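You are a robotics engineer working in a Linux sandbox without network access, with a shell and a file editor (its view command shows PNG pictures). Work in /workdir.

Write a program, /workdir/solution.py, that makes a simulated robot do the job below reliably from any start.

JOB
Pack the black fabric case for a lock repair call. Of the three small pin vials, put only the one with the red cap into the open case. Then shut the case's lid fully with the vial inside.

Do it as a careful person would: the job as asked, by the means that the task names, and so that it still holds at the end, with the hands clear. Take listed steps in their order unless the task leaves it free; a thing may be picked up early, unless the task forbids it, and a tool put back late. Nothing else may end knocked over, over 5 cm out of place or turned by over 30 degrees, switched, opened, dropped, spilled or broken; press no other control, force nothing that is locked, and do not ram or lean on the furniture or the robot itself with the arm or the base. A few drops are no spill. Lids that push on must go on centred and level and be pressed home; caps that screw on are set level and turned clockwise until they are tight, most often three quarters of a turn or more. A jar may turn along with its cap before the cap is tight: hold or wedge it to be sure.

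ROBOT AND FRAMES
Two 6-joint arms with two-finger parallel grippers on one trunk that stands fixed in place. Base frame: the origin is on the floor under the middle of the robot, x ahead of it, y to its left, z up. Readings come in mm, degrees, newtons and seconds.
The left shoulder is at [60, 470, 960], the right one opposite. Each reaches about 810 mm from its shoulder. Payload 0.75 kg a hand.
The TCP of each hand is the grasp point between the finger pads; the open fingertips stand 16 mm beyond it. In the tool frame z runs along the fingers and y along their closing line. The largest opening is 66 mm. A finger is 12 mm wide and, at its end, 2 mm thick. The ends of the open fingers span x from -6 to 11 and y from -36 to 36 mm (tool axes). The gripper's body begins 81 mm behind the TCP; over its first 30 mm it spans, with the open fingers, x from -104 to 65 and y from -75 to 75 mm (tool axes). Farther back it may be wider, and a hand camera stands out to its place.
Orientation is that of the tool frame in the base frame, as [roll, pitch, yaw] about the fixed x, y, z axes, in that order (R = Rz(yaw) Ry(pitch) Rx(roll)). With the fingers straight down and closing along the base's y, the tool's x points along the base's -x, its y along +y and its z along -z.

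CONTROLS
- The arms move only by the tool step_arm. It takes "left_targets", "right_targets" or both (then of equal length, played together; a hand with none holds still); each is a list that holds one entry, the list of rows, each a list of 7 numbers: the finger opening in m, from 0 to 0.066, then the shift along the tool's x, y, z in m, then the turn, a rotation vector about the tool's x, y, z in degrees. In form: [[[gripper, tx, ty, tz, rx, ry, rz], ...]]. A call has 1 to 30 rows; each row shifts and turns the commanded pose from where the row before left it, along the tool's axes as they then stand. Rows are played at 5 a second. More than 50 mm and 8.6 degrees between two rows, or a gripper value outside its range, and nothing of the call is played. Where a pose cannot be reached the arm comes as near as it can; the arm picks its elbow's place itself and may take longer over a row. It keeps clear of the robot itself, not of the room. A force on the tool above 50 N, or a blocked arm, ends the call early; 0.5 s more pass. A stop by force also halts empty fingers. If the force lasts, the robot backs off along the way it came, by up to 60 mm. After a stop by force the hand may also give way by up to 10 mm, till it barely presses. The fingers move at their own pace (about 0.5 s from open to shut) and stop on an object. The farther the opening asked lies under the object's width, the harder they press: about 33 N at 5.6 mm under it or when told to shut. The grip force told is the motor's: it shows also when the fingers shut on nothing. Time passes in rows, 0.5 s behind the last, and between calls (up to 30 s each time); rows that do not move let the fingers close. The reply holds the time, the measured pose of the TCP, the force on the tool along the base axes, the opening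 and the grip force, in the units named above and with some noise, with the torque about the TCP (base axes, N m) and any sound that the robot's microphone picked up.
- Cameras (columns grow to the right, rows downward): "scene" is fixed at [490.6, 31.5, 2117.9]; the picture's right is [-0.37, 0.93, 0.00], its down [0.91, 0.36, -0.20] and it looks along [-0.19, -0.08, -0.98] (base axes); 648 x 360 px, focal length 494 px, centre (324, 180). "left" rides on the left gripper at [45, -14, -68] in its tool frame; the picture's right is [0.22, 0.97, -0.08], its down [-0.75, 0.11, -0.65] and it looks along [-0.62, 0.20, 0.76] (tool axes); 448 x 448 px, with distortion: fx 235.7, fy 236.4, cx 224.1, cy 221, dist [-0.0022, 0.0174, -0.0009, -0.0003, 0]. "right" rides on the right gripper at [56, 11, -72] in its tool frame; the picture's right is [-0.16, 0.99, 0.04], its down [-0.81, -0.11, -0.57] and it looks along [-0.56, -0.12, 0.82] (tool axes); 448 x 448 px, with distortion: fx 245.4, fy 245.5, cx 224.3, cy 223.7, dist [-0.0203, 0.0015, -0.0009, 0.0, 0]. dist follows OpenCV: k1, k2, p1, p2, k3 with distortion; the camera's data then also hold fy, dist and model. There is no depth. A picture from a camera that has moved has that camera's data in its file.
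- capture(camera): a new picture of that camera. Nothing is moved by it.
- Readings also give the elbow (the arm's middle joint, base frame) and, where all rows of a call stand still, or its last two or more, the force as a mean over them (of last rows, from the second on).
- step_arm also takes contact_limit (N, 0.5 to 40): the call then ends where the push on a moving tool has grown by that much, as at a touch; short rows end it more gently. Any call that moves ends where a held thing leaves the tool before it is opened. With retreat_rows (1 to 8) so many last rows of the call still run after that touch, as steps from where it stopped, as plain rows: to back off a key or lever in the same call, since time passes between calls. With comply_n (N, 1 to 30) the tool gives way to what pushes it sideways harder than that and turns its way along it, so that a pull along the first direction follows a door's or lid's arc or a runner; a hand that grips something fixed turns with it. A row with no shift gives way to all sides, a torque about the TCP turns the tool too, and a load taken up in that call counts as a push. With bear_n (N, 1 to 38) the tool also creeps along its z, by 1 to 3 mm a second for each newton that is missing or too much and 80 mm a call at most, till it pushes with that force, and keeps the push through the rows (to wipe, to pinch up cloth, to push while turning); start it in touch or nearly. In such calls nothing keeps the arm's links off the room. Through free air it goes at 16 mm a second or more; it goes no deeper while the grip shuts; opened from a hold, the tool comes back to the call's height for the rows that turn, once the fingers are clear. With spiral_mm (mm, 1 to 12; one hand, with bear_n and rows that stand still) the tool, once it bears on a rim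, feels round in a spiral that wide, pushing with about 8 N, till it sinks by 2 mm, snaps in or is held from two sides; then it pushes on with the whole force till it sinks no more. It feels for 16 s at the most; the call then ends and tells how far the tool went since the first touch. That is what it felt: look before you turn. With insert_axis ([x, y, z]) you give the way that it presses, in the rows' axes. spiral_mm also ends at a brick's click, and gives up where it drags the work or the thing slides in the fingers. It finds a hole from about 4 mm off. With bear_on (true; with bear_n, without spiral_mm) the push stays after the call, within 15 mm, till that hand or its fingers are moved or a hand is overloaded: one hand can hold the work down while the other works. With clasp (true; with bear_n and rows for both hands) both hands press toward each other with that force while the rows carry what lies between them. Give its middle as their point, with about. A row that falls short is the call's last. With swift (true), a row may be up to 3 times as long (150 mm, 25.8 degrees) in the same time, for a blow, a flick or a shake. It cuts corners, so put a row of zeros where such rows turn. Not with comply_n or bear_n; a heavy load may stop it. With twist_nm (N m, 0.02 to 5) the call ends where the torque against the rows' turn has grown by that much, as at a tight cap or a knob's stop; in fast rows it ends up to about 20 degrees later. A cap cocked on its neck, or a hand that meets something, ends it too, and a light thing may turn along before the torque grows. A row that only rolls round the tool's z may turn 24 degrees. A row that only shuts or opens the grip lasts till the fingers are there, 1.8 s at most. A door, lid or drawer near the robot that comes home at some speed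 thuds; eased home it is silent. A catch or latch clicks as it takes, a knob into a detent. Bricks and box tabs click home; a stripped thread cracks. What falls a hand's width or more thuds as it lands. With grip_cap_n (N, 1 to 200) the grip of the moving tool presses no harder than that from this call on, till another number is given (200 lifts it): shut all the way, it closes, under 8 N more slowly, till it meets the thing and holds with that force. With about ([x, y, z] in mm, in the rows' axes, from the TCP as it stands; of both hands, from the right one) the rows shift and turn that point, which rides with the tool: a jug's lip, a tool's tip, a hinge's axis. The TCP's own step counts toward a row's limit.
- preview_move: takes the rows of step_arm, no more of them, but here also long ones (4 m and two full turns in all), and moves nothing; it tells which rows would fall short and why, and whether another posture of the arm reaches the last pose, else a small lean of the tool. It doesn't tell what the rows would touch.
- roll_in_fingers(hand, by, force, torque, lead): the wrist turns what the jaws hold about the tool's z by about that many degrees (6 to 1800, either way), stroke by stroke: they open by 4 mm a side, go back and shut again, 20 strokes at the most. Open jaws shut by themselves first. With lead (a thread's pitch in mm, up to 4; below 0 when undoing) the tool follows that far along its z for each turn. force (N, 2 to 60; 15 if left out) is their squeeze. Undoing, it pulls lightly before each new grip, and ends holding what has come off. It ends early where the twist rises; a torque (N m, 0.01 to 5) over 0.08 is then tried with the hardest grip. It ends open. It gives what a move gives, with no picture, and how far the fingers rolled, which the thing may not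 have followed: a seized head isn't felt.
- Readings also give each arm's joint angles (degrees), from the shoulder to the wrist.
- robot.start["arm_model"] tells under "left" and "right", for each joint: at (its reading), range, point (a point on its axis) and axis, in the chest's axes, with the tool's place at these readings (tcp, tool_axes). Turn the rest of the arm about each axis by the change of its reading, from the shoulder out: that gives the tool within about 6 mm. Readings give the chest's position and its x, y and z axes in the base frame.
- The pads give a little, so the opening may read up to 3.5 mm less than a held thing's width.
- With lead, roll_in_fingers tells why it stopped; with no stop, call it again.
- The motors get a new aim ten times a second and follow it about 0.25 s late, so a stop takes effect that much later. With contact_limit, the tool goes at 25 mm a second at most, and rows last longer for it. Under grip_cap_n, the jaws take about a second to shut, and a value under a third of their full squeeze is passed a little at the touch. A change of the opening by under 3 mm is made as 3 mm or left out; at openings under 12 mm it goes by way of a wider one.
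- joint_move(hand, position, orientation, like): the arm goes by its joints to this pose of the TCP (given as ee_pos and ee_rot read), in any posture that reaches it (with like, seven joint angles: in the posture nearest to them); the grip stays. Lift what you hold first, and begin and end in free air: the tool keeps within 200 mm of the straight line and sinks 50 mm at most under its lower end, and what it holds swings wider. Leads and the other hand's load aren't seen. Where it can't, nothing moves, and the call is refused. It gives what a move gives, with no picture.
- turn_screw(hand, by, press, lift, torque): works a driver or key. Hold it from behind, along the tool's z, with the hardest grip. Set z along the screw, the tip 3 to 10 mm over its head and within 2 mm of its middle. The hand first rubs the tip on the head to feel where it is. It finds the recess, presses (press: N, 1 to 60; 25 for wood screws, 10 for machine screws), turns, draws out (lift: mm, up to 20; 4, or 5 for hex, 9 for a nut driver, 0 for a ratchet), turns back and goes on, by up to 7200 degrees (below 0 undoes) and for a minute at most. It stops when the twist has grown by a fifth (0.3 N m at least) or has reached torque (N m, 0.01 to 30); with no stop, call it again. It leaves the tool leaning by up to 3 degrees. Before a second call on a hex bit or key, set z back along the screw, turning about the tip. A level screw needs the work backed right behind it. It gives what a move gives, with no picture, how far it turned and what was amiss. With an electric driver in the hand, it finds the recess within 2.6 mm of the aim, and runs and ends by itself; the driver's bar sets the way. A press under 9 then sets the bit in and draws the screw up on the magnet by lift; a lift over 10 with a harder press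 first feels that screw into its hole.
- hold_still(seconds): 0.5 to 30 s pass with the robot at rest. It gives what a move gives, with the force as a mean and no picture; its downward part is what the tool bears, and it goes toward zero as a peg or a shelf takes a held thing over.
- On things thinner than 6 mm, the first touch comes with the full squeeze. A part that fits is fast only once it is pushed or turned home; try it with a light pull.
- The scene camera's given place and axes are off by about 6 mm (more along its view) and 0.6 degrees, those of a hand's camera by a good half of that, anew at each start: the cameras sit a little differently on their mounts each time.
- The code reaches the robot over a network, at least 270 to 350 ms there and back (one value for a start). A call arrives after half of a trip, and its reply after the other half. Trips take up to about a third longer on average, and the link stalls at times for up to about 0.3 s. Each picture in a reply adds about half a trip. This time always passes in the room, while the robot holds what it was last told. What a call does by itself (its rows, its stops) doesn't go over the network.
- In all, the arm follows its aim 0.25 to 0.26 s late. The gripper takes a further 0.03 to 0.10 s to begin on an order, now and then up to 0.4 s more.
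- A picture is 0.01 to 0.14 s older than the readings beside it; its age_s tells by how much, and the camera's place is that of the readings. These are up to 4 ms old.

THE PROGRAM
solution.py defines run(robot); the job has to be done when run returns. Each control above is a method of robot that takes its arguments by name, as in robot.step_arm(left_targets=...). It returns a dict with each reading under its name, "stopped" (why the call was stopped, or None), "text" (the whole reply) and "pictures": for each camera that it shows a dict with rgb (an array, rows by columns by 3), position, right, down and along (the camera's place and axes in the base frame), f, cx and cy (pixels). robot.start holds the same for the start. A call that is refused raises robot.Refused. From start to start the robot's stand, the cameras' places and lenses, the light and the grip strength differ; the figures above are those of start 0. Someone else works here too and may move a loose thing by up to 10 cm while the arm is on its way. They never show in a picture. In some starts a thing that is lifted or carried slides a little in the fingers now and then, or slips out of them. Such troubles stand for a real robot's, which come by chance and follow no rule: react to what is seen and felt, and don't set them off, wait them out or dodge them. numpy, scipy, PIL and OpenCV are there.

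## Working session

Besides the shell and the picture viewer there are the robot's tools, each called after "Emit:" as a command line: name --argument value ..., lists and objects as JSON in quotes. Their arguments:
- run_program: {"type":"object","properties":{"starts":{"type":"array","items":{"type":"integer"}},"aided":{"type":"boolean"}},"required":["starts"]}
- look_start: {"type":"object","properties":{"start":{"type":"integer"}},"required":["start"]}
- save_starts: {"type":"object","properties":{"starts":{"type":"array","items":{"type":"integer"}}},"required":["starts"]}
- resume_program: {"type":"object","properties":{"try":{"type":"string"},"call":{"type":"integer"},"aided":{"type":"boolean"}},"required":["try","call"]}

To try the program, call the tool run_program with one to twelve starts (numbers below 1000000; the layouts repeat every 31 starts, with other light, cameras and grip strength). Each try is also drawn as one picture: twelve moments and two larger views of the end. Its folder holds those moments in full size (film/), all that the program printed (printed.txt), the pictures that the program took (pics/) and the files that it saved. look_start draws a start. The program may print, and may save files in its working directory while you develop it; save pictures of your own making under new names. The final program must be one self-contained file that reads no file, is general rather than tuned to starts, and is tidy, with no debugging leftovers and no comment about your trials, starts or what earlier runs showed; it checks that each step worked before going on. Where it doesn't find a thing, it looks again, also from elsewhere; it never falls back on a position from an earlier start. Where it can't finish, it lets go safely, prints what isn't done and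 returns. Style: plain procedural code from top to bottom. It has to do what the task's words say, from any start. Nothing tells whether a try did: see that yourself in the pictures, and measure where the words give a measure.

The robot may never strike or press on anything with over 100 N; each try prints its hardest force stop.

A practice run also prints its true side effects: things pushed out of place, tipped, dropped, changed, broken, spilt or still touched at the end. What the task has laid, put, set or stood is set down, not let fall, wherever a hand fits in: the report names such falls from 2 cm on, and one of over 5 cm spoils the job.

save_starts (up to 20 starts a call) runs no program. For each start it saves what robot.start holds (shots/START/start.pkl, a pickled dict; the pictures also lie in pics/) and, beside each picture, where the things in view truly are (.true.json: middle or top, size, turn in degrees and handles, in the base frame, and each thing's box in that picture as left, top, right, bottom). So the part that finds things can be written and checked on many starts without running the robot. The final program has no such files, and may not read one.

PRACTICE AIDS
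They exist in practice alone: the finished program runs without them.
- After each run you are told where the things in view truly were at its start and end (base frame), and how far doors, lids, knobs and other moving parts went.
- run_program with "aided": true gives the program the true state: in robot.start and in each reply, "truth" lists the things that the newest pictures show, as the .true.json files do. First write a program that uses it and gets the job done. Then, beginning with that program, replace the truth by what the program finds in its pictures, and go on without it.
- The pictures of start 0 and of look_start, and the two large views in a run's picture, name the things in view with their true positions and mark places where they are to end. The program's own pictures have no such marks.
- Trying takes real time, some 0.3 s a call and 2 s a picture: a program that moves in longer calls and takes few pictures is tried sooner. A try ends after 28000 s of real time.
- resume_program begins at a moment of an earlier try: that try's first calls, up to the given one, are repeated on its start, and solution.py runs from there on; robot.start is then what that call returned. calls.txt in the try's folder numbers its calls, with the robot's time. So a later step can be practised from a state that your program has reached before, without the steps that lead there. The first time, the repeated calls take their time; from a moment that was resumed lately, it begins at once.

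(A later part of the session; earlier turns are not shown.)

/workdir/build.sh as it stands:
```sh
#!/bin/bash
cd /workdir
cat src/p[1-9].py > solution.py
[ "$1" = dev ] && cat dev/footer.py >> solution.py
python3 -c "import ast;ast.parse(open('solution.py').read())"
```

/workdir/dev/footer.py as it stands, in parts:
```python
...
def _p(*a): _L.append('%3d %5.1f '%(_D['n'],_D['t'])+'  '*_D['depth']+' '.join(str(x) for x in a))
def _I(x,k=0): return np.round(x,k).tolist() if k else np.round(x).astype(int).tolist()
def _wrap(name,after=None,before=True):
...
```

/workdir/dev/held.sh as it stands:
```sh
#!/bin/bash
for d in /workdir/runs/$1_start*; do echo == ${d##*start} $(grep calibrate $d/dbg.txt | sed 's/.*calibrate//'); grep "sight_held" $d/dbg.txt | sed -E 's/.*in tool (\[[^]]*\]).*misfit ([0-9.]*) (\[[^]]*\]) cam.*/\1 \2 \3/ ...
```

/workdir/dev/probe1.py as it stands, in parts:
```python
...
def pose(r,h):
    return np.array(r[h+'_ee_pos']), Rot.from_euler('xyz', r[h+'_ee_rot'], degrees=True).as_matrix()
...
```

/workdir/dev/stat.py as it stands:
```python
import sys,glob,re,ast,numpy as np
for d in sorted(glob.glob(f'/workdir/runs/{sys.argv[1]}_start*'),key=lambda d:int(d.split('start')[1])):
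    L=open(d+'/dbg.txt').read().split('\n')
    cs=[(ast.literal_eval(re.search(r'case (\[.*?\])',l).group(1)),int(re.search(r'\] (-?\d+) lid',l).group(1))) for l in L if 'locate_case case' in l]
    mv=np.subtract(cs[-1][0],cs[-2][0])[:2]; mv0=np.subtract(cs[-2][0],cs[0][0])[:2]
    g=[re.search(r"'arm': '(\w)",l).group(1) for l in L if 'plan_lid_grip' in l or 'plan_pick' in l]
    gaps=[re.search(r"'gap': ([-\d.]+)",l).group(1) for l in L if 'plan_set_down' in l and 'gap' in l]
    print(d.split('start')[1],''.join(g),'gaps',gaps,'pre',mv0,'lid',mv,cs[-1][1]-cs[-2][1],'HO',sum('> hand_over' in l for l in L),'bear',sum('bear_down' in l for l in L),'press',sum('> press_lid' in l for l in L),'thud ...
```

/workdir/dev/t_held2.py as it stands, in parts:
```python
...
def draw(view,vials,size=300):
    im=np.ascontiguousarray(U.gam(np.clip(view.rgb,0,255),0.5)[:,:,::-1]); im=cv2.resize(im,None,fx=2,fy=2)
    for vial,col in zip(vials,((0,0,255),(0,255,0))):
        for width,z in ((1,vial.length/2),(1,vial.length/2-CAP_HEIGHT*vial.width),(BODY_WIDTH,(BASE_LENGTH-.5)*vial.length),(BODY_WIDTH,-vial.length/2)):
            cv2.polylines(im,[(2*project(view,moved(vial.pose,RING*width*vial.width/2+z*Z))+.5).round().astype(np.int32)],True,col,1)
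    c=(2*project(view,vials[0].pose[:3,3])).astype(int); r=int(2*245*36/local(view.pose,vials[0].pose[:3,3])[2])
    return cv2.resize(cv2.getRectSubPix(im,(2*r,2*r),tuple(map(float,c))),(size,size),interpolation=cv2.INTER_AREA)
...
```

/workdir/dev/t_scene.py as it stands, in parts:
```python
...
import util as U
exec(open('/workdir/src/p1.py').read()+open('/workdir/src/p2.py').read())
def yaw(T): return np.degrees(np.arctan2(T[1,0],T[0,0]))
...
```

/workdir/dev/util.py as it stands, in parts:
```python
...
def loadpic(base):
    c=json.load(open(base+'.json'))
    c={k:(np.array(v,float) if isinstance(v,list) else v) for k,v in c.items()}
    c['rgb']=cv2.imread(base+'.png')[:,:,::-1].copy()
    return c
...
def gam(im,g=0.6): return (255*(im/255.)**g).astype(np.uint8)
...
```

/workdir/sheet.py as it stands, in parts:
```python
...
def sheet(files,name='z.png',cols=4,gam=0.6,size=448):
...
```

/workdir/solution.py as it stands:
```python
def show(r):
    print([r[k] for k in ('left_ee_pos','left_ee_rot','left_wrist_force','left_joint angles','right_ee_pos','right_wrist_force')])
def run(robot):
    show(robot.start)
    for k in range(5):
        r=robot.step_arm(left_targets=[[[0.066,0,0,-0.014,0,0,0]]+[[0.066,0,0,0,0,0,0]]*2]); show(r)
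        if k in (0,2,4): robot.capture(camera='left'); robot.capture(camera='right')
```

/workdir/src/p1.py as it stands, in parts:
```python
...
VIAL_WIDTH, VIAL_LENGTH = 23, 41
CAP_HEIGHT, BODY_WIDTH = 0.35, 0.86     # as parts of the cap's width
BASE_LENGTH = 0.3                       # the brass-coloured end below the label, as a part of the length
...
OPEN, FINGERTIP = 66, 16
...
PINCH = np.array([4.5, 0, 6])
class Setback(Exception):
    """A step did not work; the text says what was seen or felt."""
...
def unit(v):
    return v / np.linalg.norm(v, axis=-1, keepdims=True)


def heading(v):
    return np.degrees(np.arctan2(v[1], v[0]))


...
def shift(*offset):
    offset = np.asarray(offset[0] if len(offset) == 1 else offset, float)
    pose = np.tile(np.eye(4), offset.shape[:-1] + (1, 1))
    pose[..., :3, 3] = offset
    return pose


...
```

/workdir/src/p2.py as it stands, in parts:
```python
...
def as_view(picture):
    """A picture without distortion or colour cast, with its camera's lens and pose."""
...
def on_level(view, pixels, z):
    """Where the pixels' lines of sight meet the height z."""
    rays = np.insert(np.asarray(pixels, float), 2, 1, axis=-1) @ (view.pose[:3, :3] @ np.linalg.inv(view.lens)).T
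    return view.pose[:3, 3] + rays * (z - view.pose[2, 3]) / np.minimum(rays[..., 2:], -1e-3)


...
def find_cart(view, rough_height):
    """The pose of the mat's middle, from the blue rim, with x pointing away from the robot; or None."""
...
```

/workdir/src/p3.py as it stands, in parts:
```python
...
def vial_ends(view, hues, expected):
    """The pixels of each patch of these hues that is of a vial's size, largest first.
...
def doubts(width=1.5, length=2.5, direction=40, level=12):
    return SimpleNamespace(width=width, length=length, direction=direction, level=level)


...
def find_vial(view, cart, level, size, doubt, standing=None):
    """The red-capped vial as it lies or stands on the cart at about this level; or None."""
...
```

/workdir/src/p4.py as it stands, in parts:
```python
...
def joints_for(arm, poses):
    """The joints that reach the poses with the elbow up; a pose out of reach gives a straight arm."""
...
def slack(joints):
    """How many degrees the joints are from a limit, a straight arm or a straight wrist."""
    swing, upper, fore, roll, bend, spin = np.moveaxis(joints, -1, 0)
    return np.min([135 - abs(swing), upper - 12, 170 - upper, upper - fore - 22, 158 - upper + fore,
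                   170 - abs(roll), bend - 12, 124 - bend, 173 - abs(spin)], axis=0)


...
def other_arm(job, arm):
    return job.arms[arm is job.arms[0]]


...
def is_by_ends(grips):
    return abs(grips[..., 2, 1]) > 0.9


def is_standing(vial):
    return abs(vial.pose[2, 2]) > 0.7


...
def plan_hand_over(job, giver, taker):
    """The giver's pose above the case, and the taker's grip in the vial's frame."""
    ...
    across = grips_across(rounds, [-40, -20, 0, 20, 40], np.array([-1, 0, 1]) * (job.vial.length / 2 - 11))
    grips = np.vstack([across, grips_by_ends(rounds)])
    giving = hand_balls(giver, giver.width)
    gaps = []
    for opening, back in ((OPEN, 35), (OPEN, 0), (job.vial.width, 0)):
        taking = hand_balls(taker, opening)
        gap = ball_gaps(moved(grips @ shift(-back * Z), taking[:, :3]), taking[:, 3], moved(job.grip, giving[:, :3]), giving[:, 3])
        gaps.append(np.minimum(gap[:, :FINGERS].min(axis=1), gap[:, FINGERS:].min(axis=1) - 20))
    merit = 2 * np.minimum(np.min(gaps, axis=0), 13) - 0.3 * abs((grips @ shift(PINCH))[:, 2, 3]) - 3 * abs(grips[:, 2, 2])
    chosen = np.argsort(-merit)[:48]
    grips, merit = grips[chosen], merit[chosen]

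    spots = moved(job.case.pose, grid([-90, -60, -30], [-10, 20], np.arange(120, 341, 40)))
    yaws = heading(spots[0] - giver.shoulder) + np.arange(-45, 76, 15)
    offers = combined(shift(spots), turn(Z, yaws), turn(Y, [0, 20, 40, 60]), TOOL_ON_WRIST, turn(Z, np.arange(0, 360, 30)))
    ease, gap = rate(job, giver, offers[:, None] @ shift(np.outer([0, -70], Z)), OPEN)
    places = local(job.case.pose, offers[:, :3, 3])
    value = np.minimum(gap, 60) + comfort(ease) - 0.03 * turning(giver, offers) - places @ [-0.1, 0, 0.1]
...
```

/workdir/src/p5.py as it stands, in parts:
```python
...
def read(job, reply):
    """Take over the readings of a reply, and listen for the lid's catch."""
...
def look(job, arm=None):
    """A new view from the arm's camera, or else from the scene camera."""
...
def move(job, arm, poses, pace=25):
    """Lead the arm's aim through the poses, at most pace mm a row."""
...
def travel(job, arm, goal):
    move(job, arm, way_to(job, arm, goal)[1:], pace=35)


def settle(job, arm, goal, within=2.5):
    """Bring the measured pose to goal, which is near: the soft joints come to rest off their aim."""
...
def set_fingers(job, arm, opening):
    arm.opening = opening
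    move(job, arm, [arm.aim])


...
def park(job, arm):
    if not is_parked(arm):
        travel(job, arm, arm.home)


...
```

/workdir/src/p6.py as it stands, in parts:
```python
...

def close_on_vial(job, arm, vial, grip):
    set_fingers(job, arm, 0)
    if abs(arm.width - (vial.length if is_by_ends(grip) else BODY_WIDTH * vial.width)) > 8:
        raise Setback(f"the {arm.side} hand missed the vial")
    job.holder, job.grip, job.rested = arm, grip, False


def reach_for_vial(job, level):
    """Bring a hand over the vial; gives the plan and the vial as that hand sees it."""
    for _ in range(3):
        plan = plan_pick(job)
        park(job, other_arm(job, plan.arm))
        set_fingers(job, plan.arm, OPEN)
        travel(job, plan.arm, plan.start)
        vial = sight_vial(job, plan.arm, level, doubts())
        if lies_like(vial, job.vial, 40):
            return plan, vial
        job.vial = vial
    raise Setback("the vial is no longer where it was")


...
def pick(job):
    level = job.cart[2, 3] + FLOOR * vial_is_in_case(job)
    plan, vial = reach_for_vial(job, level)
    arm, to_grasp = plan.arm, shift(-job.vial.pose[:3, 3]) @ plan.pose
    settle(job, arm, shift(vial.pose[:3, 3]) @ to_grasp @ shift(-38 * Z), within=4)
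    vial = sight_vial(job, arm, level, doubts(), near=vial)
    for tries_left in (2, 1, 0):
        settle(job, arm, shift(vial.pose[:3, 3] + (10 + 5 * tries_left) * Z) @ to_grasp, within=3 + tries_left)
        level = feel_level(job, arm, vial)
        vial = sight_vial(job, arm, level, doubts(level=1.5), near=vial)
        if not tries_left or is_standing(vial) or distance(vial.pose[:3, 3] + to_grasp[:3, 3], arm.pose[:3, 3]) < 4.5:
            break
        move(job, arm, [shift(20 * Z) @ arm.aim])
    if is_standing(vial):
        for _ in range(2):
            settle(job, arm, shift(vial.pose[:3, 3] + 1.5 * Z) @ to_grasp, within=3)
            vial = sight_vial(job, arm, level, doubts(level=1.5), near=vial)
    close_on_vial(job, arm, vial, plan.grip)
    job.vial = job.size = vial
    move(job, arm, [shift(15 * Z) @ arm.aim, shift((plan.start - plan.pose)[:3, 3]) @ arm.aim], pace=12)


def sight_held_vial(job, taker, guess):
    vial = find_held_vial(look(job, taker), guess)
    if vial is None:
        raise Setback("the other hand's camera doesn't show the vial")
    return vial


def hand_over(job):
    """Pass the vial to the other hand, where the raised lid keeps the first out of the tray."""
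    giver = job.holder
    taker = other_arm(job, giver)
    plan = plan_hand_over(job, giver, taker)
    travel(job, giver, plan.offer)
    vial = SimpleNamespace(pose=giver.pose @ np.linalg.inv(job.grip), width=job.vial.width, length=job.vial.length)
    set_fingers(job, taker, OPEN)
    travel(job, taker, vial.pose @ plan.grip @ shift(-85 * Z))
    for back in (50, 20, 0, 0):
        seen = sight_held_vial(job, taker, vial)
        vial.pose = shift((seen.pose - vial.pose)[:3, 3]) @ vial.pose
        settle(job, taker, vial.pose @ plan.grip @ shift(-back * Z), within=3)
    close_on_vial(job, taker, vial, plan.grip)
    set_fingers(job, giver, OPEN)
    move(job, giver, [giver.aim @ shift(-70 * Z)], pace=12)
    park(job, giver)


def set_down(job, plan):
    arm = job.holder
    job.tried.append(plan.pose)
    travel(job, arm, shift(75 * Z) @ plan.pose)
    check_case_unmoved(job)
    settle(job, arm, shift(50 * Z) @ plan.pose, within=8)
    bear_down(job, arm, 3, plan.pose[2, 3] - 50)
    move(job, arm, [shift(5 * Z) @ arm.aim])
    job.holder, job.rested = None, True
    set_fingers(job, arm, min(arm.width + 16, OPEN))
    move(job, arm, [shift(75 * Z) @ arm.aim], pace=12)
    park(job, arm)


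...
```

```bash
cd /workdir && python3 - <<'EOF'
p=open('src/p1.py').read()
p=p.replace("CAP_HEIGHT, BODY_WIDTH = 0.35, 0.86","CAP_HEIGHT, BODY_WIDTH = 0.34, 0.91")
open('src/p1.py','w').write(p)

p=open('src/p4.py').read()
p=p.replace('''    merit = 2 * np.minimum(np.min(gaps, axis=0), 13) - 0.3 * abs((grips @ shift(PINCH))[:, 2, 3]) - 3 * abs(grips[:, 2, 2])
''','''    end_on = abs(unit((grips @ taker.camera)[:, :3, 3])[:, 2])
    merit = (2 * np.minimum(np.min(gaps, axis=0), 15) - 0.3 * abs((grips @ shift(PINCH))[:, 2, 3]) - 8 * abs(grips[:, 2, 2])
             - 60 * np.maximum(end_on - 0.6, 0))
''')
open('src/p4.py','w').write(p)

p=open('src/p6.py').read()
old=p[p.index("def close_on_vial"):p.index("def reach_for_vial")]
new='''def close_on_vial(job, arm, vial, grip):
    """Grip the vial; gives the ratio of its size as felt to its size as seen."""
    expected = vial.length if is_by_ends(grip) else BODY_WIDTH * vial.width
    set_fingers(job, arm, 0)
    if abs(arm.width - expected) > 7:
        raise Setback(f"the {arm.side} hand missed the vial")
    job.holder, job.grip, job.rested = arm, grip, False
    return np.clip(arm.width / expected, 0.95, 1.1)


'''
p=p.replace(old,new)
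p=p.replace('''    close_on_vial(job, arm, vial, plan.grip)
    job.vial = job.size = vial
''','''    scale = close_on_vial(job, arm, vial, plan.grip)
    vial.width *= scale
    vial.length *= 1 if is_standing(vial) else scale
    job.vial = job.size = vial
''')
old=p[p.index("def hand_over"):p.index("def set_down")]
new='''def meet_halfway(job, giver, taker, vial, grip):
    """The arms disagree on where the vial is: the giver makes up its share, as far as both have reach to spare."""
    error = (sight_held_vial(job, taker, vial).pose - vial.pose)[:3, 3]
    shares = np.linspace(0, 1, 5)
    ease = np.minimum(slack(joints_for(giver, shift(np.outer(-shares, error)) @ giver.aim)),
                      slack(joints_for(taker, shift(np.outer(1 - shares, error)) @ vial.pose @ grip)))
    share = shares[(np.minimum(ease, 15) - abs(shares - 0.5)).argmax()]
    vial.pose = shift((1 - share) * error) @ vial.pose
    move(job, giver, [shift(-share * error) @ giver.aim], pace=12)
    move(job, taker, [shift((1 - share) * error) @ taker.aim], pace=12)


def hand_over(job):
    """Pass the vial to the other hand, where the raised lid keeps the first out of the tray."""
    giver = job.holder
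    taker = other_arm(job, giver)
    plan = plan_hand_over(job, giver, taker)
    travel(job, giver, plan.offer)
    vial = SimpleNamespace(pose=giver.pose @ np.linalg.inv(job.grip), width=job.vial.width, length=job.vial.length)
    set_fingers(job, taker, OPEN)
    travel(job, taker, vial.pose @ plan.grip @ shift(-85 * Z))
    meet_halfway(job, giver, taker, vial, plan.grip)
    for back in (50, 20, 0, 0):
        seen = sight_held_vial(job, taker, vial)
        vial.pose = shift((seen.pose - vial.pose)[:3, 3]) @ vial.pose
        settle(job, taker, vial.pose @ plan.grip @ shift(-back * Z), within=3)
    close_on_vial(job, taker, vial, plan.grip)
    set_fingers(job, giver, OPEN)
    move(job, giver, [giver.aim @ shift(-70 * Z)], pace=12)
    park(job, giver)


'''
p=p.replace(old,new)
open('src/p6.py','w').write(p)
EOF
cat dev/t_v3.py | head -30; timeout 550 python3 dev/t_v3.py scene 2>&1 | tail -45
```

```text
import sys,glob,time,json; sys.path.insert(0,'/workdir/dev')
import util as U
exec(''.join(open(f'/workdir/src/p{i}.py').read() for i in (1,2,3)))
size=SimpleNamespace(width=23,length=41)
if sys.argv[1]=='scene':
  for s in range(40):
    v=as_view(U.loadpic(f'/workdir/shots/{s}/pics/000_scene')); cart=find_cart(v,960)
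    r=find_vial(v,cart,cart[2,3],size,doubts())
    t=[x for x in json.load(open(f'/workdir/shots/{s}/pics/000_scene.true.json'))['things'] if x['name']=='pin vial']
    x=min(t,key=lambda x:np.linalg.norm(x['centre']-r.pose[:3,3]))
    print(s,(r.pose[:3,3]-x['centre']).round(),round(heading(r.pose[:3,2])-x.get('yaw',0)),round(r.pose[2,2],1),x['tilt'],round(r.misfit,1),end=' | ' if s%2==0 else '\n')
else:
  d=f'/workdir/runs/{sys.argv[1]}/pics/'; cart=find_cart(as_view(U.loadpic(d+'000_scene')),960)
  for n in sys.argv[2:]:
    v=as_view(U.loadpic(d+n)); t=time.time(); r=find_vial(v,cart,cart[2,3]-10,size,doubts(),False)
    print(n,r.pose[:3,3].round(),r.pose[:3,2].round(2),round(r.width,1),round(r.length,1),round(r.misfit,1),round(time.time()-t,2))
0 [-4. -2. -2.] 91 0.0 90 5.2 | 1 [ 4.  4. -7.] 91 0.0 90 3.0
2 [-13.   1. -10.] 90 0.0 90 4.3 | 3 [3. 6. 3.] 93 1.0 0 6.3
4 [ 4.  7. -2.] 92 0.0 90 5.8 | 5 [-2.  6.  6.] 89 -0.0 90 2.9
6 [-10.   1.   7.] 94 0.0 90 4.4 | 7 [-13.   5.   3.] 93 0.0 90 3.6
8 [12.  3. -2.] 91 0.0 90 3.6 | 9 [ -3.  -3. -12.] 91 0.0 90 2.9
10 [-6.  8. -8.] 92 0.0 90 4.4 | 11 [-2. -4.  0.] 89 0.0 90 3.1
12 [ -8.   9. -12.] 90 0.0 90 4.3 | 13 [3. 8. 4.] 91 0.0 90 5.0
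14 [  7.   0. -10.] 94 0.0 90 2.5 | 15 [  3. -14.  11.] -61 1.0 0 7.8
16 [-8.  6. -9.] 90 0.0 90 4.9 | 17 [-5. -1. -3.] 91 -0.0 90 4.5
18 [12.  3.  6.] 92 0.0 90 2.1 | 19 [ 3.  8. -1.] 91 0.0 90 3.9
20 [ -1. -12.   9.] 90 0.0 90 4.6 | 21 [-7. -6. -2.] 89 0.0 90 2.8
22 [-6. 14. -4.] 90 0.0 90 3.6 | 23 [  1. -12. -12.] 92 0.0 90 4.6
24 [  1.  -6. -16.] 91 -0.0 90 3.3 | 25 [ 2. -5. 14.] 26 1.0 0 6.4
26 [1. 5. 3.] 91 0.0 90 3.7 | 27 [-3.  2.  3.] 91 0.0 90 3.9
28 [ 2. 10.  4.] 92 -0.0 90 3.5 | 29 [  5.   1. -12.] 92 0.0 90 2.2
30 [ 1. -1.  2.] 89 0.0 90 3.2 | 31 [-4. -2.  8.] 91 0.0 90 5.1
32 [-6. 10. -7.] 89 0.0 90 4.0 | 33 [  0.   2. -11.] 90 0.0 90 2.7
34 [-6. 12.  3.] -81 1.0 0 6.1 | 35 [-7. 13.  4.] 94 0.0 90 3.0
36 [-9. -3. -9.] 93 0.0 90 4.0 | 37 [ 8.  6. -3.] 92 0.0 90 3.3
38 [-12.  13.   1.] 91 0.0 90 2.9 | 39 [ 4. 11. -4.] 93 -0.0 90 2.0
```

```bash
cd /workdir && cat >> dev/footer.py <<'EOF'
_wrap('close_on_vial',lambda r,job,arm,vial,grip:f"{arm.side} w {arm.width} scale {r:.2f} lean {np.degrees(np.arcsin(grip[2,2])):.0f}",False)
_ho=hand_over
def hand_over(job):
    _ho(job); look(job,job.holder)
EOF
./build.sh dev; (for r in "0 1 2 3 4 5 6 7 8 9 10 11 12 13 14" "15 16 17 18 19 20 21 22 23 24 25 26 27 28 29 30"; do python3 dev/t_plan.py $r > /tmp/plan_${r%% *}.txt 2>&1 & done; wait); cat /tmp/plan_0.txt /tmp/plan_15.txt | sed 's/, /,/g' | awk '/^[0-9]/{printf "\n%s %s", $1,$5} /over/{printf " %s m%s g%s %s %s %s",$2,$4,$6,$7,$8,$9} /down/{printf " down t%s g%s",$4,$6} /Error|Setb/{print}'
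```

```text
0 0 [-90,-10,200] m26 g155 V120 [-77,43,0,91,41,-61] [29,76,12,39,88,-29] down t0 g51
1 10 down t25 g33
2 10 [-90,-10,160] m16 g95 V100 [-67,35,-5,93,60,-36] [29,49,4,57,71,-69] down t30 g25
3 10 [-90,-10,200] m16 g119 V107 [-75,37,2,89,60,-87] [23,69,-5,73,69,-4] down t20 g40
4 0 [-90,-10,200] m23 g139 V105 [-75,49,10,53,50,-27] [33,71,13,43,86,-19] down t0 g50
5 0 [-90,-10,160] m27 g88 V120 [-73,34,1,89,60,-29] [24,57,2,64,87,-70] down t15 g39
6 0 [-90,-10,200] m27 g148 V105 [-71,38,3,87,41,-56] [31,67,17,27,87,151] down t15 g47
7 0 [-30,-10,160] m25 g91 V105 [-74,48,2,69,74,-22] [35,49,2,68,81,-55] down t15 g40
8 0 [-90,-10,200] m24 g131 V105 [-73,43,-1,91,61,-31] [31,65,5,57,70,-63] down t15 g39
9 0 [-90,-10,160] m26 g117 V105 [-72,42,4,57,46,-33] [29,67,3,45,83,-30] down t0 g45
10 0 [-30,-10,160] m26 g66 V105 [-66,48,0,66,57,-17] [30,45,2,68,77,126] down t30 g33
11 0 [-60,-10,160] m24 g122 V105 [-78,48,-1,67,59,-49] [36,64,3,45,86,-32] down t0 g47
12 0 [-90,-10,160] m27 g69 V120 [-59,54,6,20,50,4] [29,43,-2,75,85,-24] down t30 g25
13 0 [-90,-10,160] m23 g90 V105 [-70,38,-4,92,60,-34] [29,57,3,59,73,-69] down t15 g27
14 10 [-90,-10,200] m28 g129 V115 [-66,38,-1,91,41,-31] [23,58,4,61,74,-64] down t15 g37
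15 10 [-90,-10,200] m17 g116 V93 [-72,41,0,90,60,-119] [28,70,-6,75,52,-4] down t15 g38
16 0 [-30,-10,160] m24 g123 V105 [-75,41,5,63,58,-41] [31,61,5,46,90,-34] down t0 g49
17 0 [-90,-10,200] m24 g150 V105 [-74,49,8,55,49,-29] [33,68,12,43,86,-20] down t0 g51
18 30 down t0 g49
19 0 [-90,-10,160] m27 g69 V120 [-69,65,3,36,57,-21] [37,46,-2,75,88,-25] down t15 g40
20 30 [-90,-10,120] m26 g63 V105 [-54,61,0,0,40,-150] [36,59,-5,60,58,-14] down t30 g25
21 0 [-60,-10,200] m26 g130 V120 [-73,44,-2,92,58,-33] [28,56,7,63,85,-64] down t15 g45
22 0 [-90,-10,120] m26 g59 V105 [-75,48,6,43,70,-33] [34,52,-4,61,93,-32] down t15 g45
23 0 [-90,-10,160] m25 g109 V120 [-76,49,-2,62,44,-41] [28,70,-5,58,84,-36] down t0 g46
24 10 down t25 g26
25 20 [-90,-10,200] m10 g126 V95 [-72,34,8,80,41,-47] [24,90,-4,68,42,2] down t20 g40
26 0 [-60,-10,160] m26 g85 V105 [-76,51,-2,70,76,-27] [37,49,0,68,81,-57] down t15 g39
27 0 [-60,-10,200] m27 g148 V120 [-73,50,7,53,46,-27] [29,65,7,57,90,-26] down t0 g47
28 0 [-90,-10,120] m25 g57 V105 [-69,59,-1,37,53,-23] [36,56,-6,62,79,-27] down t15 g39
29 10 [-90,-10,200] m27 g156 V115 [-72,33,3,87,40,-56] [26,65,12,37,91,-35] down t0 g47
30 0 [-30,-10,160] m27 g85 V105 [-73,48,0,69,74,-24] [34,46,3,68,83,-54] down t15 g39
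```

Emit:
run_program --starts '[2,22,30,34,25,12,28,33]' --aided true

```text
start 2: the program ran to its end; ended at 198 s after 91 calls; force stops 0; side effects: none; picture: runs/022_start2/film.png
truly, at the start (base frame, mm): pin vial middle [546.0, 243.0, 966.0], turned -3.0 degrees; programmer case top [580.0, -51.0, 967.0], turned -3.0 degrees; programmer case lid middle [588.0, 92.0, 1089.0], turned to 101.6 degrees (shut 0.0, open 110.0); pin vial middle [611.0, 329.0, 966.0], turned -3.0 degrees
truly, at the end (base frame, mm): programmer case lid middle [576.0, -66.0, 1023.0], turned to -0.0 degrees (shut 0.0, open 110.0); pin vial middle [611.0, 329.0, 966.0], turned -3.0 degrees
truly, parts that move: programmer case lid turns from 0 (shut) to 110 (open) degrees: 101.6 at the start, -0 to 104.1 on the way, -0 at the end; top tool cabinet drawer slides from 0 (shut) to 375 (open) mm: 0 at the start, 0 to 0 on the way, 0 at the end
The red-capped vial is in the case, and the lid has clicked shut.

start 22: the program ran to its end; ended at 208 s after 91 calls; force stops 0; side effects: none; picture: runs/022_start22/film.png
truly, at the start (base frame, mm): pin vial middle [407.0, 226.0, 981.0], turned -3.0 degrees; programmer case top [441.0, -68.0, 981.0], turned -3.0 degrees; programmer case lid middle [450.0, 87.0, 1095.0], turned to 110.0 degrees (shut 0.0, open 110.0); pin vial middle [472.0, 313.0, 981.0], turned -3.0 degrees; pin vial middle [527.0, 219.0, 981.0], turned -3.0 degrees
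truly, at the end (base frame, mm): programmer case lid middle [437.0, -75.0, 1037.0], turned to -0.0 degrees (shut 0.0, open 110.0); pin vial middle [472.0, 313.0, 981.0], turned -3.0 degrees; pin vial middle [527.0, 219.0, 981.0], turned -3.0 degrees; programmer case middle [437.0, -75.0, 990.0], turned -4.0 degrees
truly, parts that move: programmer case lid turns from 0 (shut) to 110 (open) degrees: 110 at the start, -0 to 110 on the way, -0 at the end; top tool cabinet drawer slides from 0 (shut) to 375 (open) mm: 0 at the start, 0 to 0 on the way, 0 at the end; second tool cabinet drawer slides from 0 (shut) to 375 (open) mm: 0 at the start, 0 to 0 on the way, 0 at the end; third tool cabinet drawer slides from 0 (shut) to 375 (open) mm: 0 at the start, 0 to 0 on the way, 0 at the end; fourth tool cabinet drawer slides from 0 (shut) to 375 (open) mm: 0 at the start, 0 to 0 on the way, 0 at the end
The red-capped vial is in the case, and the lid has clicked shut.

start 30: the program ran to its end; ended at 203 s after 90 calls; force stops 0; side effects: none; picture: runs/022_start30/film.png
truly, at the start (base frame, mm): pin vial middle [346.0, 287.0, 971.0], turned 5.0 degrees; programmer case top [423.0, 1.0, 973.0], turned 5.0 degrees; programmer case lid middle [409.0, 156.0, 1087.0], turned to 110.0 degrees (shut 0.0, open 110.0); pin vial middle [398.0, 382.0, 971.0], turned 5.0 degrees; pin vial middle [466.0, 298.0, 971.0], turned 5.0 degrees
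truly, at the end (base frame, mm): programmer case lid middle [412.0, -10.0, 1029.0], turned to -0.0 degrees (shut 0.0, open 110.0); pin vial middle [398.0, 382.0, 971.0], turned 5.0 degrees; pin vial middle [466.0, 298.0, 971.0], turned 5.0 degrees
truly, parts that move: programmer case lid turns from 0 (shut) to 110 (open) degrees: 110 at the start, -0 to 110 on the way, -0 at the end; top tool cabinet drawer slides from 0 (shut) to 375 (open) mm: 0 at the start, 0 to 0 on the way, 0 at the end
The red-capped vial is in the case, and the lid has clicked shut.

start 34: the program ran to its end; ended at 208 s after 92 calls; force stops 0; side effects: none; picture: runs/022_start34/film.png
truly, at the start (base frame, mm): pin vial middle [418.0, 169.0, 977.0], turned 3.0 degrees; programmer case top [482.0, -98.0, 970.0], turned 3.0 degrees; programmer case lid middle [474.0, 58.0, 1084.0], turned to 110.0 degrees (shut 0.0, open 110.0); pin vial middle [473.0, 262.0, 977.0], turned 3.0 degrees; pin vial middle [538.0, 176.0, 977.0], turned 3.0 degrees
truly, at the end (base frame, mm): programmer case lid middle [471.0, -103.0, 1026.0], turned to -0.0 degrees (shut 0.0, open 110.0); pin vial middle [473.0, 262.0, 977.0], turned 3.0 degrees; pin vial middle [538.0, 176.0, 977.0], turned 3.0 degrees; programmer case middle [471.0, -103.0, 979.0], turned 2.0 degrees
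truly, parts that move: programmer case lid turns from 0 (shut) to 110 (open) degrees: 110 at the start, -0 to 110 on the way, -0 at the end; top tool cabinet drawer slides from 0 (shut) to 375 (open) mm: 0 at the start, 0 to 0 on the way, 0 at the end
The red-capped vial is in the case, and the lid has clicked shut.

start 25: the program ran to its end; ended at 239 s after 112 calls; force stops 0; side effects: none; picture: runs/022_start25/film.png
truly, at the start (base frame, mm): pin vial middle [463.0, 119.0, 988.0], turned -6.0 degrees; programmer case top [486.0, -155.0, 981.0], turned -6.0 degrees; programmer case lid middle [501.0, 0.0, 1095.0], turned to 110.0 degrees (shut 0.0, open 110.0); pin vial middle [532.0, 202.0, 988.0], turned -6.0 degrees; programmer case middle [486.0, -155.0, 990.0], turned -6.0 degrees
truly, at the end (base frame, mm): programmer case lid middle [487.0, -150.0, 1037.0], turned to -0.0 degrees (shut 0.0, open 110.0); pin vial middle [532.0, 202.0, 988.0], turned -6.0 degrees; programmer case middle [487.0, -150.0, 990.0], turned -4.0 degrees
truly, parts that move: programmer case lid turns from 0 (shut) to 110 (open) degrees: 110 at the start, -0 to 110 on the way, -0 at the end; top tool cabinet drawer slides from 0 (shut) to 375 (open) mm: 0 at the start, 0 to 0 on the way, 0 at the end
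Setback: the vial is no longer where it was.
The red-capped vial is in the case, and the lid has clicked shut.

start 12: the program ran to its end; ended at 202 s after 94 calls; force stops 0; side effects: none; picture: runs/022_start12/film.png
truly, at the start (base frame, mm): pin vial middle [476.0, 260.0, 972.0], turned 1.0 degrees; programmer case top [529.0, -31.0, 972.0], turned 1.0 degrees; programmer case lid middle [528.0, 124.0, 1086.0], turned to 110.0 degrees (shut 0.0, open 110.0); pin vial middle [536.0, 351.0, 972.0], turned 1.0 degrees; pin vial middle [596.0, 261.0, 972.0], turned 1.0 degrees
truly, at the end (base frame, mm): programmer case lid middle [525.0, -41.0, 1028.0], turned to -0.0 degrees (shut 0.0, open 110.0); pin vial middle [536.0, 351.0, 972.0], turned 1.0 degrees; pin vial middle [596.0, 261.0, 972.0], turned 1.0 degrees
truly, parts that move: programmer case lid turns from 0 (shut) to 110 (open) degrees: 110 at the start, -0 to 110 on the way, -0 at the end; top tool cabinet drawer slides from 0 (shut) to 375 (open) mm: 0 at the start, 0 to 0 on the way, 0 at the end
The red-capped vial is in the case, and the lid has clicked shut.

start 28: the program ran to its end; ended at 203 s after 86 calls; force stops 0; side effects: none; picture: runs/022_start28/film.png
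truly, at the start (base frame, mm): pin vial middle [384.0, 260.0, 973.0], turned 1.0 degrees; programmer case top [441.0, -30.0, 975.0], turned 1.0 degrees; programmer case lid middle [437.0, 126.0, 1089.0], turned to 110.0 degrees (shut 0.0, open 110.0); pin vial middle [442.0, 351.0, 973.0], turned 1.0 degrees; pin vial middle [504.0, 263.0, 973.0], turned 1.0 degrees
truly, at the end (base frame, mm): programmer case lid middle [440.0, -33.0, 1031.0], turned to -0.0 degrees (shut 0.0, open 110.0); pin vial middle [442.0, 351.0, 973.0], turned 1.0 degrees; pin vial middle [504.0, 263.0, 973.0], turned 1.0 degrees
truly, parts that move: programmer case lid turns from 0 (shut) to 110 (open) degrees: 110 at the start, -0 to 110 on the way, -0 at the end; top tool cabinet drawer slides from 0 (shut) to 375 (open) mm: 0 at the start, 0 to 0 on the way, 0 at the end; second tool cabinet drawer slides from 0 (shut) to 375 (open) mm: 0 at the start, 0 to 0 on the way, 0 at the end; third tool cabinet drawer slides from 0 (shut) to 375 (open) mm: 0 at the start, 0 to 0 on the way, 0 at the end; fourth tool cabinet drawer slides from 0 (shut) to 375 (open) mm: 0 at the start, 0 to 0 on the way, 0 at the end
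The red-capped vial is in the case, and the lid has clicked shut.

start 33: the program ran to its end; ended at 210 s after 94 calls; force stops 0; side effects: none; picture: runs/022_start33/film.png
truly, at the start (base frame, mm): pin vial middle [546.0, 243.0, 966.0], turned -3.0 degrees; programmer case top [580.0, -51.0, 967.0], turned -3.0 degrees; programmer case lid middle [588.0, 92.0, 1089.0], turned to 101.6 degrees (shut 0.0, open 110.0); pin vial middle [611.0, 329.0, 966.0], turned -3.0 degrees
truly, at the end (base frame, mm): programmer case lid middle [575.0, -62.0, 1023.0], turned to -0.0 degrees (shut 0.0, open 110.0); pin vial middle [611.0, 329.0, 966.0], turned -3.0 degrees
truly, parts that move: programmer case lid turns from 0 (shut) to 110 (open) degrees: 101.6 at the start, -0 to 102.7 on the way, -0 at the end; top tool cabinet drawer slides from 0 (shut) to 375 (open) mm: 0 at the start, 0 to 0 on the way, 0 at the end; second tool cabinet drawer slides from 0 (shut) to 375 (open) mm: 0 at the start, 0 to 0 on the way, 0 at the end; third tool cabinet drawer slides from 0 (shut) to 375 (open) mm: 0 at the start, 0 to 0 on the way, 0 at the end; fourth tool cabinet drawer slides from 0 (shut) to 375 (open) mm: 0 at the start, 0 to 0 on the way, 0 at the end
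The red-capped vial is in the case, and the lid has clicked shut.
```

```bash
cd /workdir && python3 dev/stat.py 022; dev/held.sh 022; grep close_on runs/022_*/dbg.txt | grep right | sed 's/.*start//; s/\/dbg.*close_on_vial//' | tr '\n' ';'; echo; grep -B12 SETBACK runs/022_start25/dbg.txt | sed 's/  */ /g; s/, /,/g' | cut -c1-200
python3 - <<'EOF'
import glob,sheet
fs=[]
for d in sorted(glob.glob('runs/022_*')): fs+=sorted(glob.glob(d+'/pics/*_right.png'))[-2:]
sheet.sheet(fs,'z.png',cols=4,size=300)
EOF
```

```text
2 ll gaps ['8.8', '24.5'] pre [-2 -3] lid [ -3 -15] -11 HO 1 bear 3 press 0 thud 0 []
12 ll gaps ['19.7', '25.2'] pre [-3 -3] lid [ 2 -7] -8 HO 1 bear 2 press 0 thud 0 []
22 ll gaps ['20.8', '45.0'] pre [-3 -3] lid [-2 -5] -1 HO 1 bear 2 press 0 thud 0 []
25 lll gaps ['28.4'] pre [0 0] lid [-5  7] 1 HO 1 bear 2 press 0 thud 0 [' the vial is no longer where it was']
28 ll gaps ['19.0', '40.1'] pre [ 0 -1] lid [ 2 -2] 0 HO 1 bear 2 press 0 thud 0 []
30 ll gaps ['24.1', '39.5'] pre [-2 -6] lid [-7 -4] 0 HO 1 bear 2 press 0 thud 0 []
33 ll gaps ['4.6', '24.9'] pre [-2 -2] lid [ 0 -8] -9 HO 1 bear 3 press 0 thud 0 []
34 ll gaps ['39.7'] pre [ 0 -1] lid [-4 -4] 0 HO 1 bear 2 press 0 thud 0 []
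== 12 [[2.3, 0.8, -3.2], [1.1, 0.7, 0.3]]
[6.9,-10.4,111.2] 4.2 [cap,base] [6.5,-1.6,92.8] 5.4 [cap,base] [2.1,2.8,55.0] 7.1 [cap,base] [2.3,-0.1,26.4] 9.8 [cap,base] [3.8,0.8,4.4] 12.5 [cap,base] 
== 2 [[-2.7, 1.5, -1.1], [3.7, 3.1, -1.4]]
[-29.5,-36.5,118.6] 6.4 [cap,base] [13.1,0.5,86.0] 3.8 [cap,base] [7.6,-1.1,56.2] 3.0 [cap,base] [4.0,-1.3,27.2] 5.4 [cap,base] [5.7,0.6,4.0] 7.3 [cap,base] 
== 22 [[1.1, 2.9, 2.2], [-0.7, -3.4, 1.3]]
[18.2,-25.6,116.3] 4.5 [cap,base] [6.1,9.5,96.7] 4.4 [cap,base] [3.0,5.1,53.5] 6.1 [cap,base] [1.8,1.0,25.5] 7.4 [cap,base] [1.7,0.1,5.7] 9.5 [cap,base] 
== 25 [[0.8, 2.4, -2.0], [-0.7, 4.9, -2.1]]
[-0.5,2.0,94.5] 1.5 [base] [16.2,-21.8,99.2] 17.8 [cap,base] [14.4,0.1,53.6] 2.2 [base] [12.8,1.9,31.5] 2.4 [base] [11.8,-3.1,12.3] 2.6 [base] 
== 28 [[3.5, 2.6, -1.7], [-5.7, 2.6, 5.8]]
[3.1,-7.4,101.4] 4.5 [cap,base] [5.8,-1.0,95.3] 3.7 [cap,base] [2.9,2.6,56.1] 5.9 [cap,base] [2.2,1.0,26.6] 8.5 [cap,base] [0.9,1.7,5.1] 12.1 [cap,base] 
== 30 [[-1.1, 3.3, 1.3], [-3.9, -3.7, 2.6]]
[-10.9,-10.0,106.9] 4.8 [cap,base] [3.1,0.1,89.8] 4.4 [cap,base] [4.0,2.7,51.9] 4.0 [cap,base] [4.6,-0.3,24.3] 5.0 [cap,base] [5.5,-1.1,5.3] 6.6 [cap,base] 
== 33 [[1.3, 0.5, -4.7], [-3.4, -3.7, -0.1]]
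[29.0,30.3,118.3] 1.9 [base] [0.7,-5.4,80.3] 10.3 [cap,base] [3.1,1.2,56.8] 13.2 [cap,base] [1.9,0.9,25.6] 15.5 [cap,base] [6.1,0.5,4.7] 19.7 [cap,base] 
== 34 [[2.7, 4.3, -1.9], [0.7, -0.1, 0.4]]
[12.0,1.1,113.3] 1.8 [base] [10.2,-0.1,93.0] 1.1 [base] [11.7,0.9,54.9] 1.7 [base] [11.0,-0.5,29.3] 2.4 [base] [10.0,-0.4,10.2] 3.9 [base] 
12 right w 22.1 scale 1.01 lean 0;2 right w 19.7 scale 0.95 lean 0;22 right w 22.8 scale 1.07 lean 0;25 right w 22.3 scale 0.99 lean 40;28 right w 18.2 scale 0.95 lean 0;30 right w 18.4 scale 0.95 lean 0;33 right w 20.5 scale 0.99 lean 0;34 right w 18.1 scale 0.95 lean 20;
 6 13.4 > pack_vial
 8 13.4 locate_case case [487,-159,976] -6 lid 110 fit [1.21] [([496.0,-57.0,1011.0],110.0)]
 10 13.4 locate_vials vial [465,114,1001] [0.06,0.02,1.0] true [463.0,119.0,988.0] [25.0,38.0] tilt 0 others [[588,102,991],[537,199,991]]
 10 13.4 > pick
 10 13.4 plan_pick {'arm': 'left','grip': [-2,6,15],'pose': [463,120,1016],'start': [457,145,1087],'gap': 47.1,'worth': 69.3,'ease': 24.6}
 10 13.4 > park right
 11 17.7 move l [302.8,468.6,1161.6] lag [2,-1,4] w 66.0 F[2,0,4] 
 13 26.3 move l [457.6,148.1,1084.3] lag [1,3,-2] w 66.0 F[-16,10,-8] 
 14 26.3 sight_vial [462,114,1006] in tool [6.6,4.7,85.1] axis [0.33,-0.01,-0.94] size 23.9 41.4 misfit 2.4 [] cam [0.8,2.4,-2.0] true [463.0,119.0,988.0] [25.0,38.0] tilt 0
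 15 28.9 move l [456.9,131.2,1061.3] lag [1,2,2] w 66.0 F[2,1,6] 
 16 30.4 move l [456.5,131.7,1053.6] lag [0,1,-1] w 66.0 F[3,-3,6] 
 16 30.4 settle err [-0.4,-0.7,-3.0]
 17 30.4 SETBACK the vial is no longer where it was
```

View /workdir/z.png

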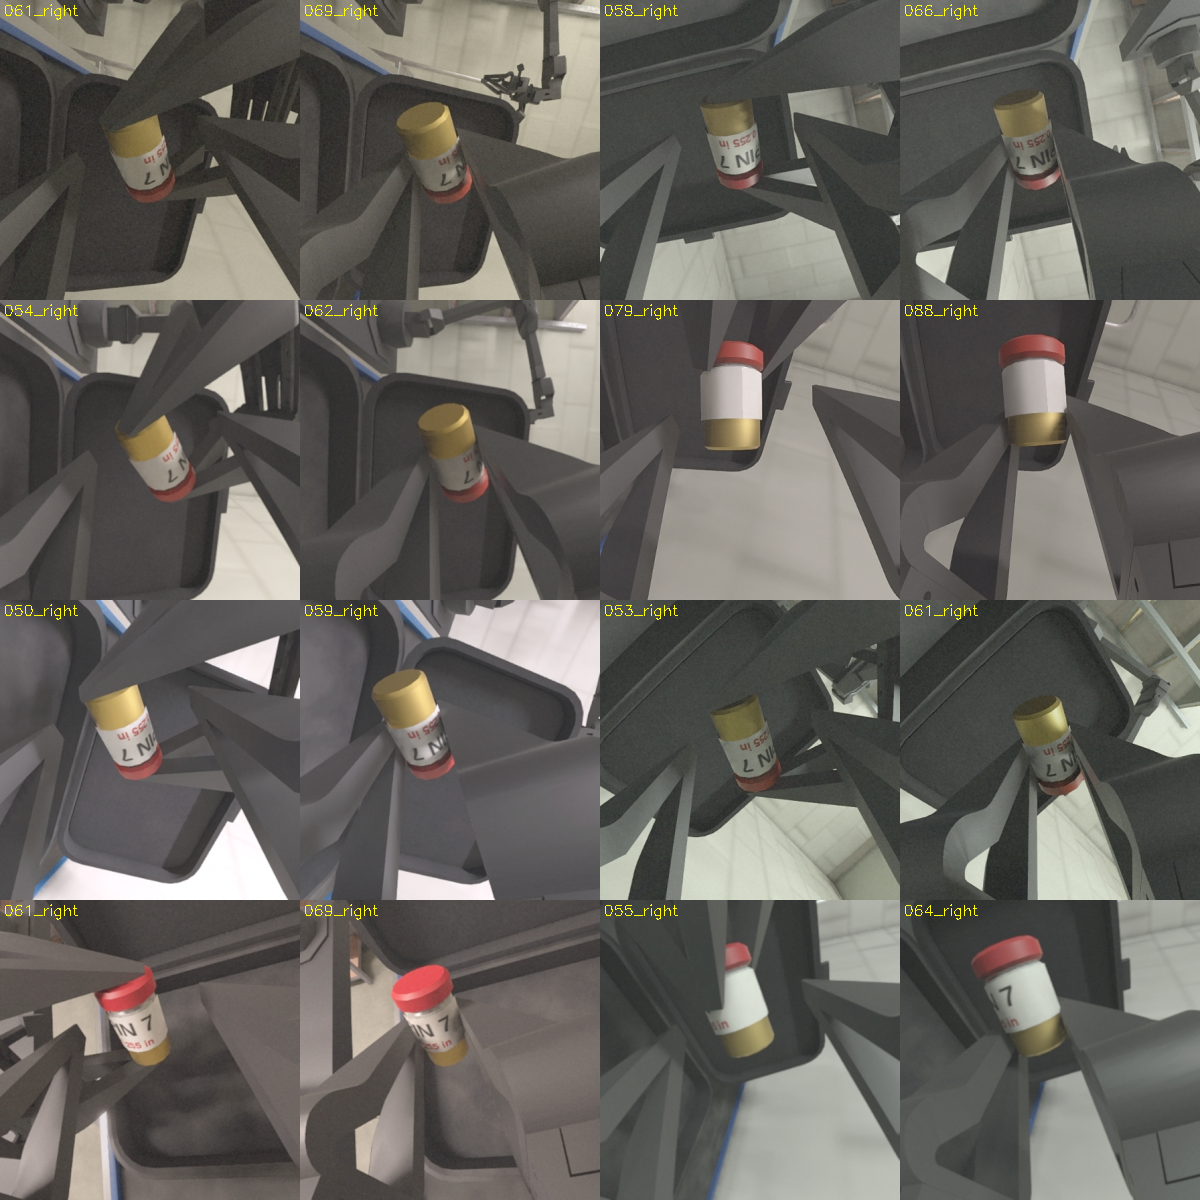

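```bash
cd /workdir && grep "locate_vials" runs/022_start25/dbg.txt | cut -c1-150; ls runs/022_start25/pics | grep left.png | tr '\n' ' '; cat > /tmp/t.py <<'EOF'
exec(open('/workdir/dev/t_held2.py').read().split("if __name__")[0])
d='/workdir/runs/022_start25/pics/'; fs=sorted(glob.glob(d+'*_left.png'))[2:4]
cart=find_cart(as_view(U.loadpic(d+'000_scene')),960); ims=[]
for f in fs:
    view=as_view(U.loadpic(f[:-4]))
    v=find_vial(view,cart,cart[2,3],SimpleNamespace(width=23,length=41),doubts(),True); print(v.pose[:3,3],v.pose[:3,2],v.misfit)
    print([(len(b),b.mean(0).round()) for b in vial_ends(view,RED,lambda px:on_level(view,px,cart[2,3]+37))])
    ims+=[U.gam(np.clip(view.rgb,0,255))[:,:,::-1],draw(view,[v],448)]
cv2.imwrite('/workdir/z.png',np.hstack(ims))
EOF
python3 /tmp/t.py
```

```text
 10  13.4     locate_vials vial [465, 114, 1001] [0.06, 0.02, 1.0] true [463.0, 119.0, 988.0] [25.0, 38.0] tilt 0 others [[588, 102, 991], [537, 199, 
 23  41.1     locate_vials vial [534, 143, 1000] [0.01, 0.01, 1.0] true [531.0, 148.0, 988.0] [25.0, 38.0] tilt 0 others [[588, 102, 991], [537, 199, 
 87 178.7     locate_vials vial [410, -168, 984] [0.08, 1.0, -0.03] true [409.0, -161.0, 992.0] [25.0, 38.0] tilt 90 others [[589, 102, 991], [537, 19
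000_left.png 002_left.png 017_left.png 021_left.png 033_left.png 040_left.png 047_left.png 051_left.png 052_left.png 115_left.png 117_left.png [ 464.2873956   114.57834568 1004.74812683] [0.00952039 0.00264538 0.99995118] 2.313492947919197
[(1459, array([239., 163.]))]
[526.16750949 145.47465324 993.85851152] [-9.89707875e-05 -8.37289414e-04  9.99999645e-01] 3.2679404940113113
[(2029, array([ 83., 184.]))]
```

View /workdir/z.png

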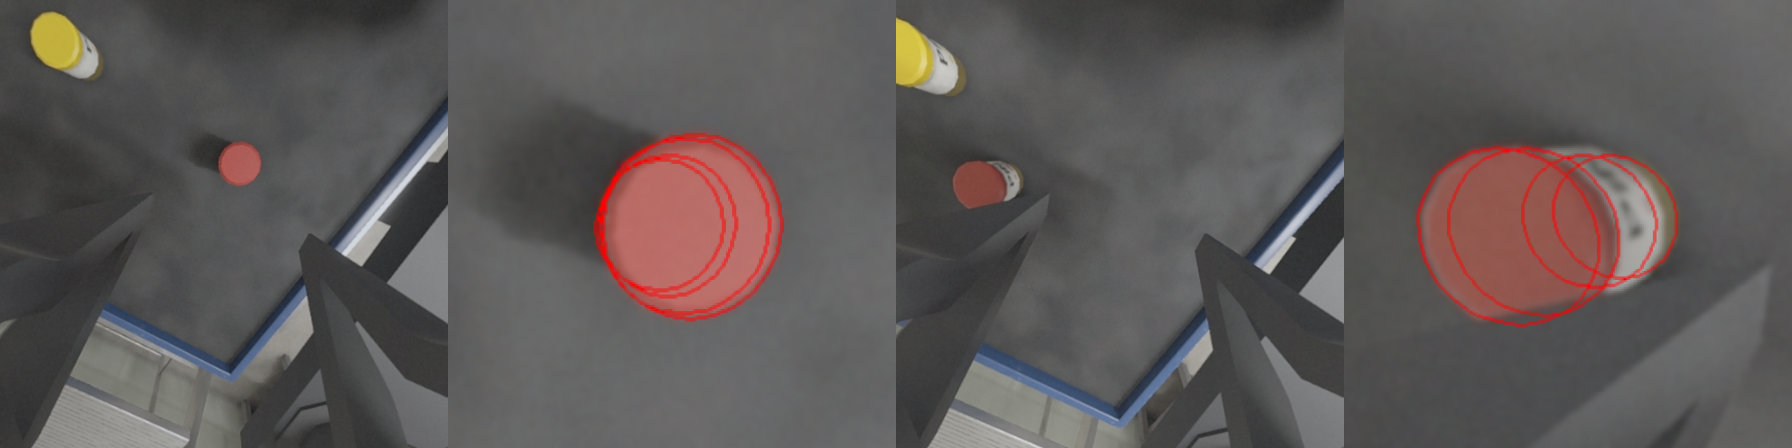

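```bash
cd /workdir && cat > dev/blindmode.py <<'EOF'

# ---- scene camera blinded for the first search of each kind
_fv,_fc,_fk=find_vial,find_case,find_cart
_blind=dict(v=2,c=2,k=2)
def _b(key,f):
    def g(view,*a,**k):
        if view.rgb.shape[0]!=view.rgb.shape[1] and _blind[key]:
            _blind[key]-=1; return None
        r=f(view,*a,**k)
        if view.rgb.shape[0]==view.rgb.shape[1] and key!='v': _p('hand',key,None if r is None else _I(r[:3,3]) if key=='k' else (_I(r.pose[:3,3]),round(heading(r.pose[:3,0])),round(r.lid),round(r.fit,2)))
        return r
    return g
find_vial,find_case,find_cart=_b('v',_fv),_b('c',_fc),_b('k',_fk)
_su=set_up
def set_up(robot):
    job=_su(robot)
    y=[t for t in robot.start['truth'] if 'top' in t][0]['top'][1]
    if y>-100: _blind['c']=_blind['k']=0
    return job
EOF
./build.sh dev; cat dev/blindmode.py >> solution.py
```

```text
(no output)
```

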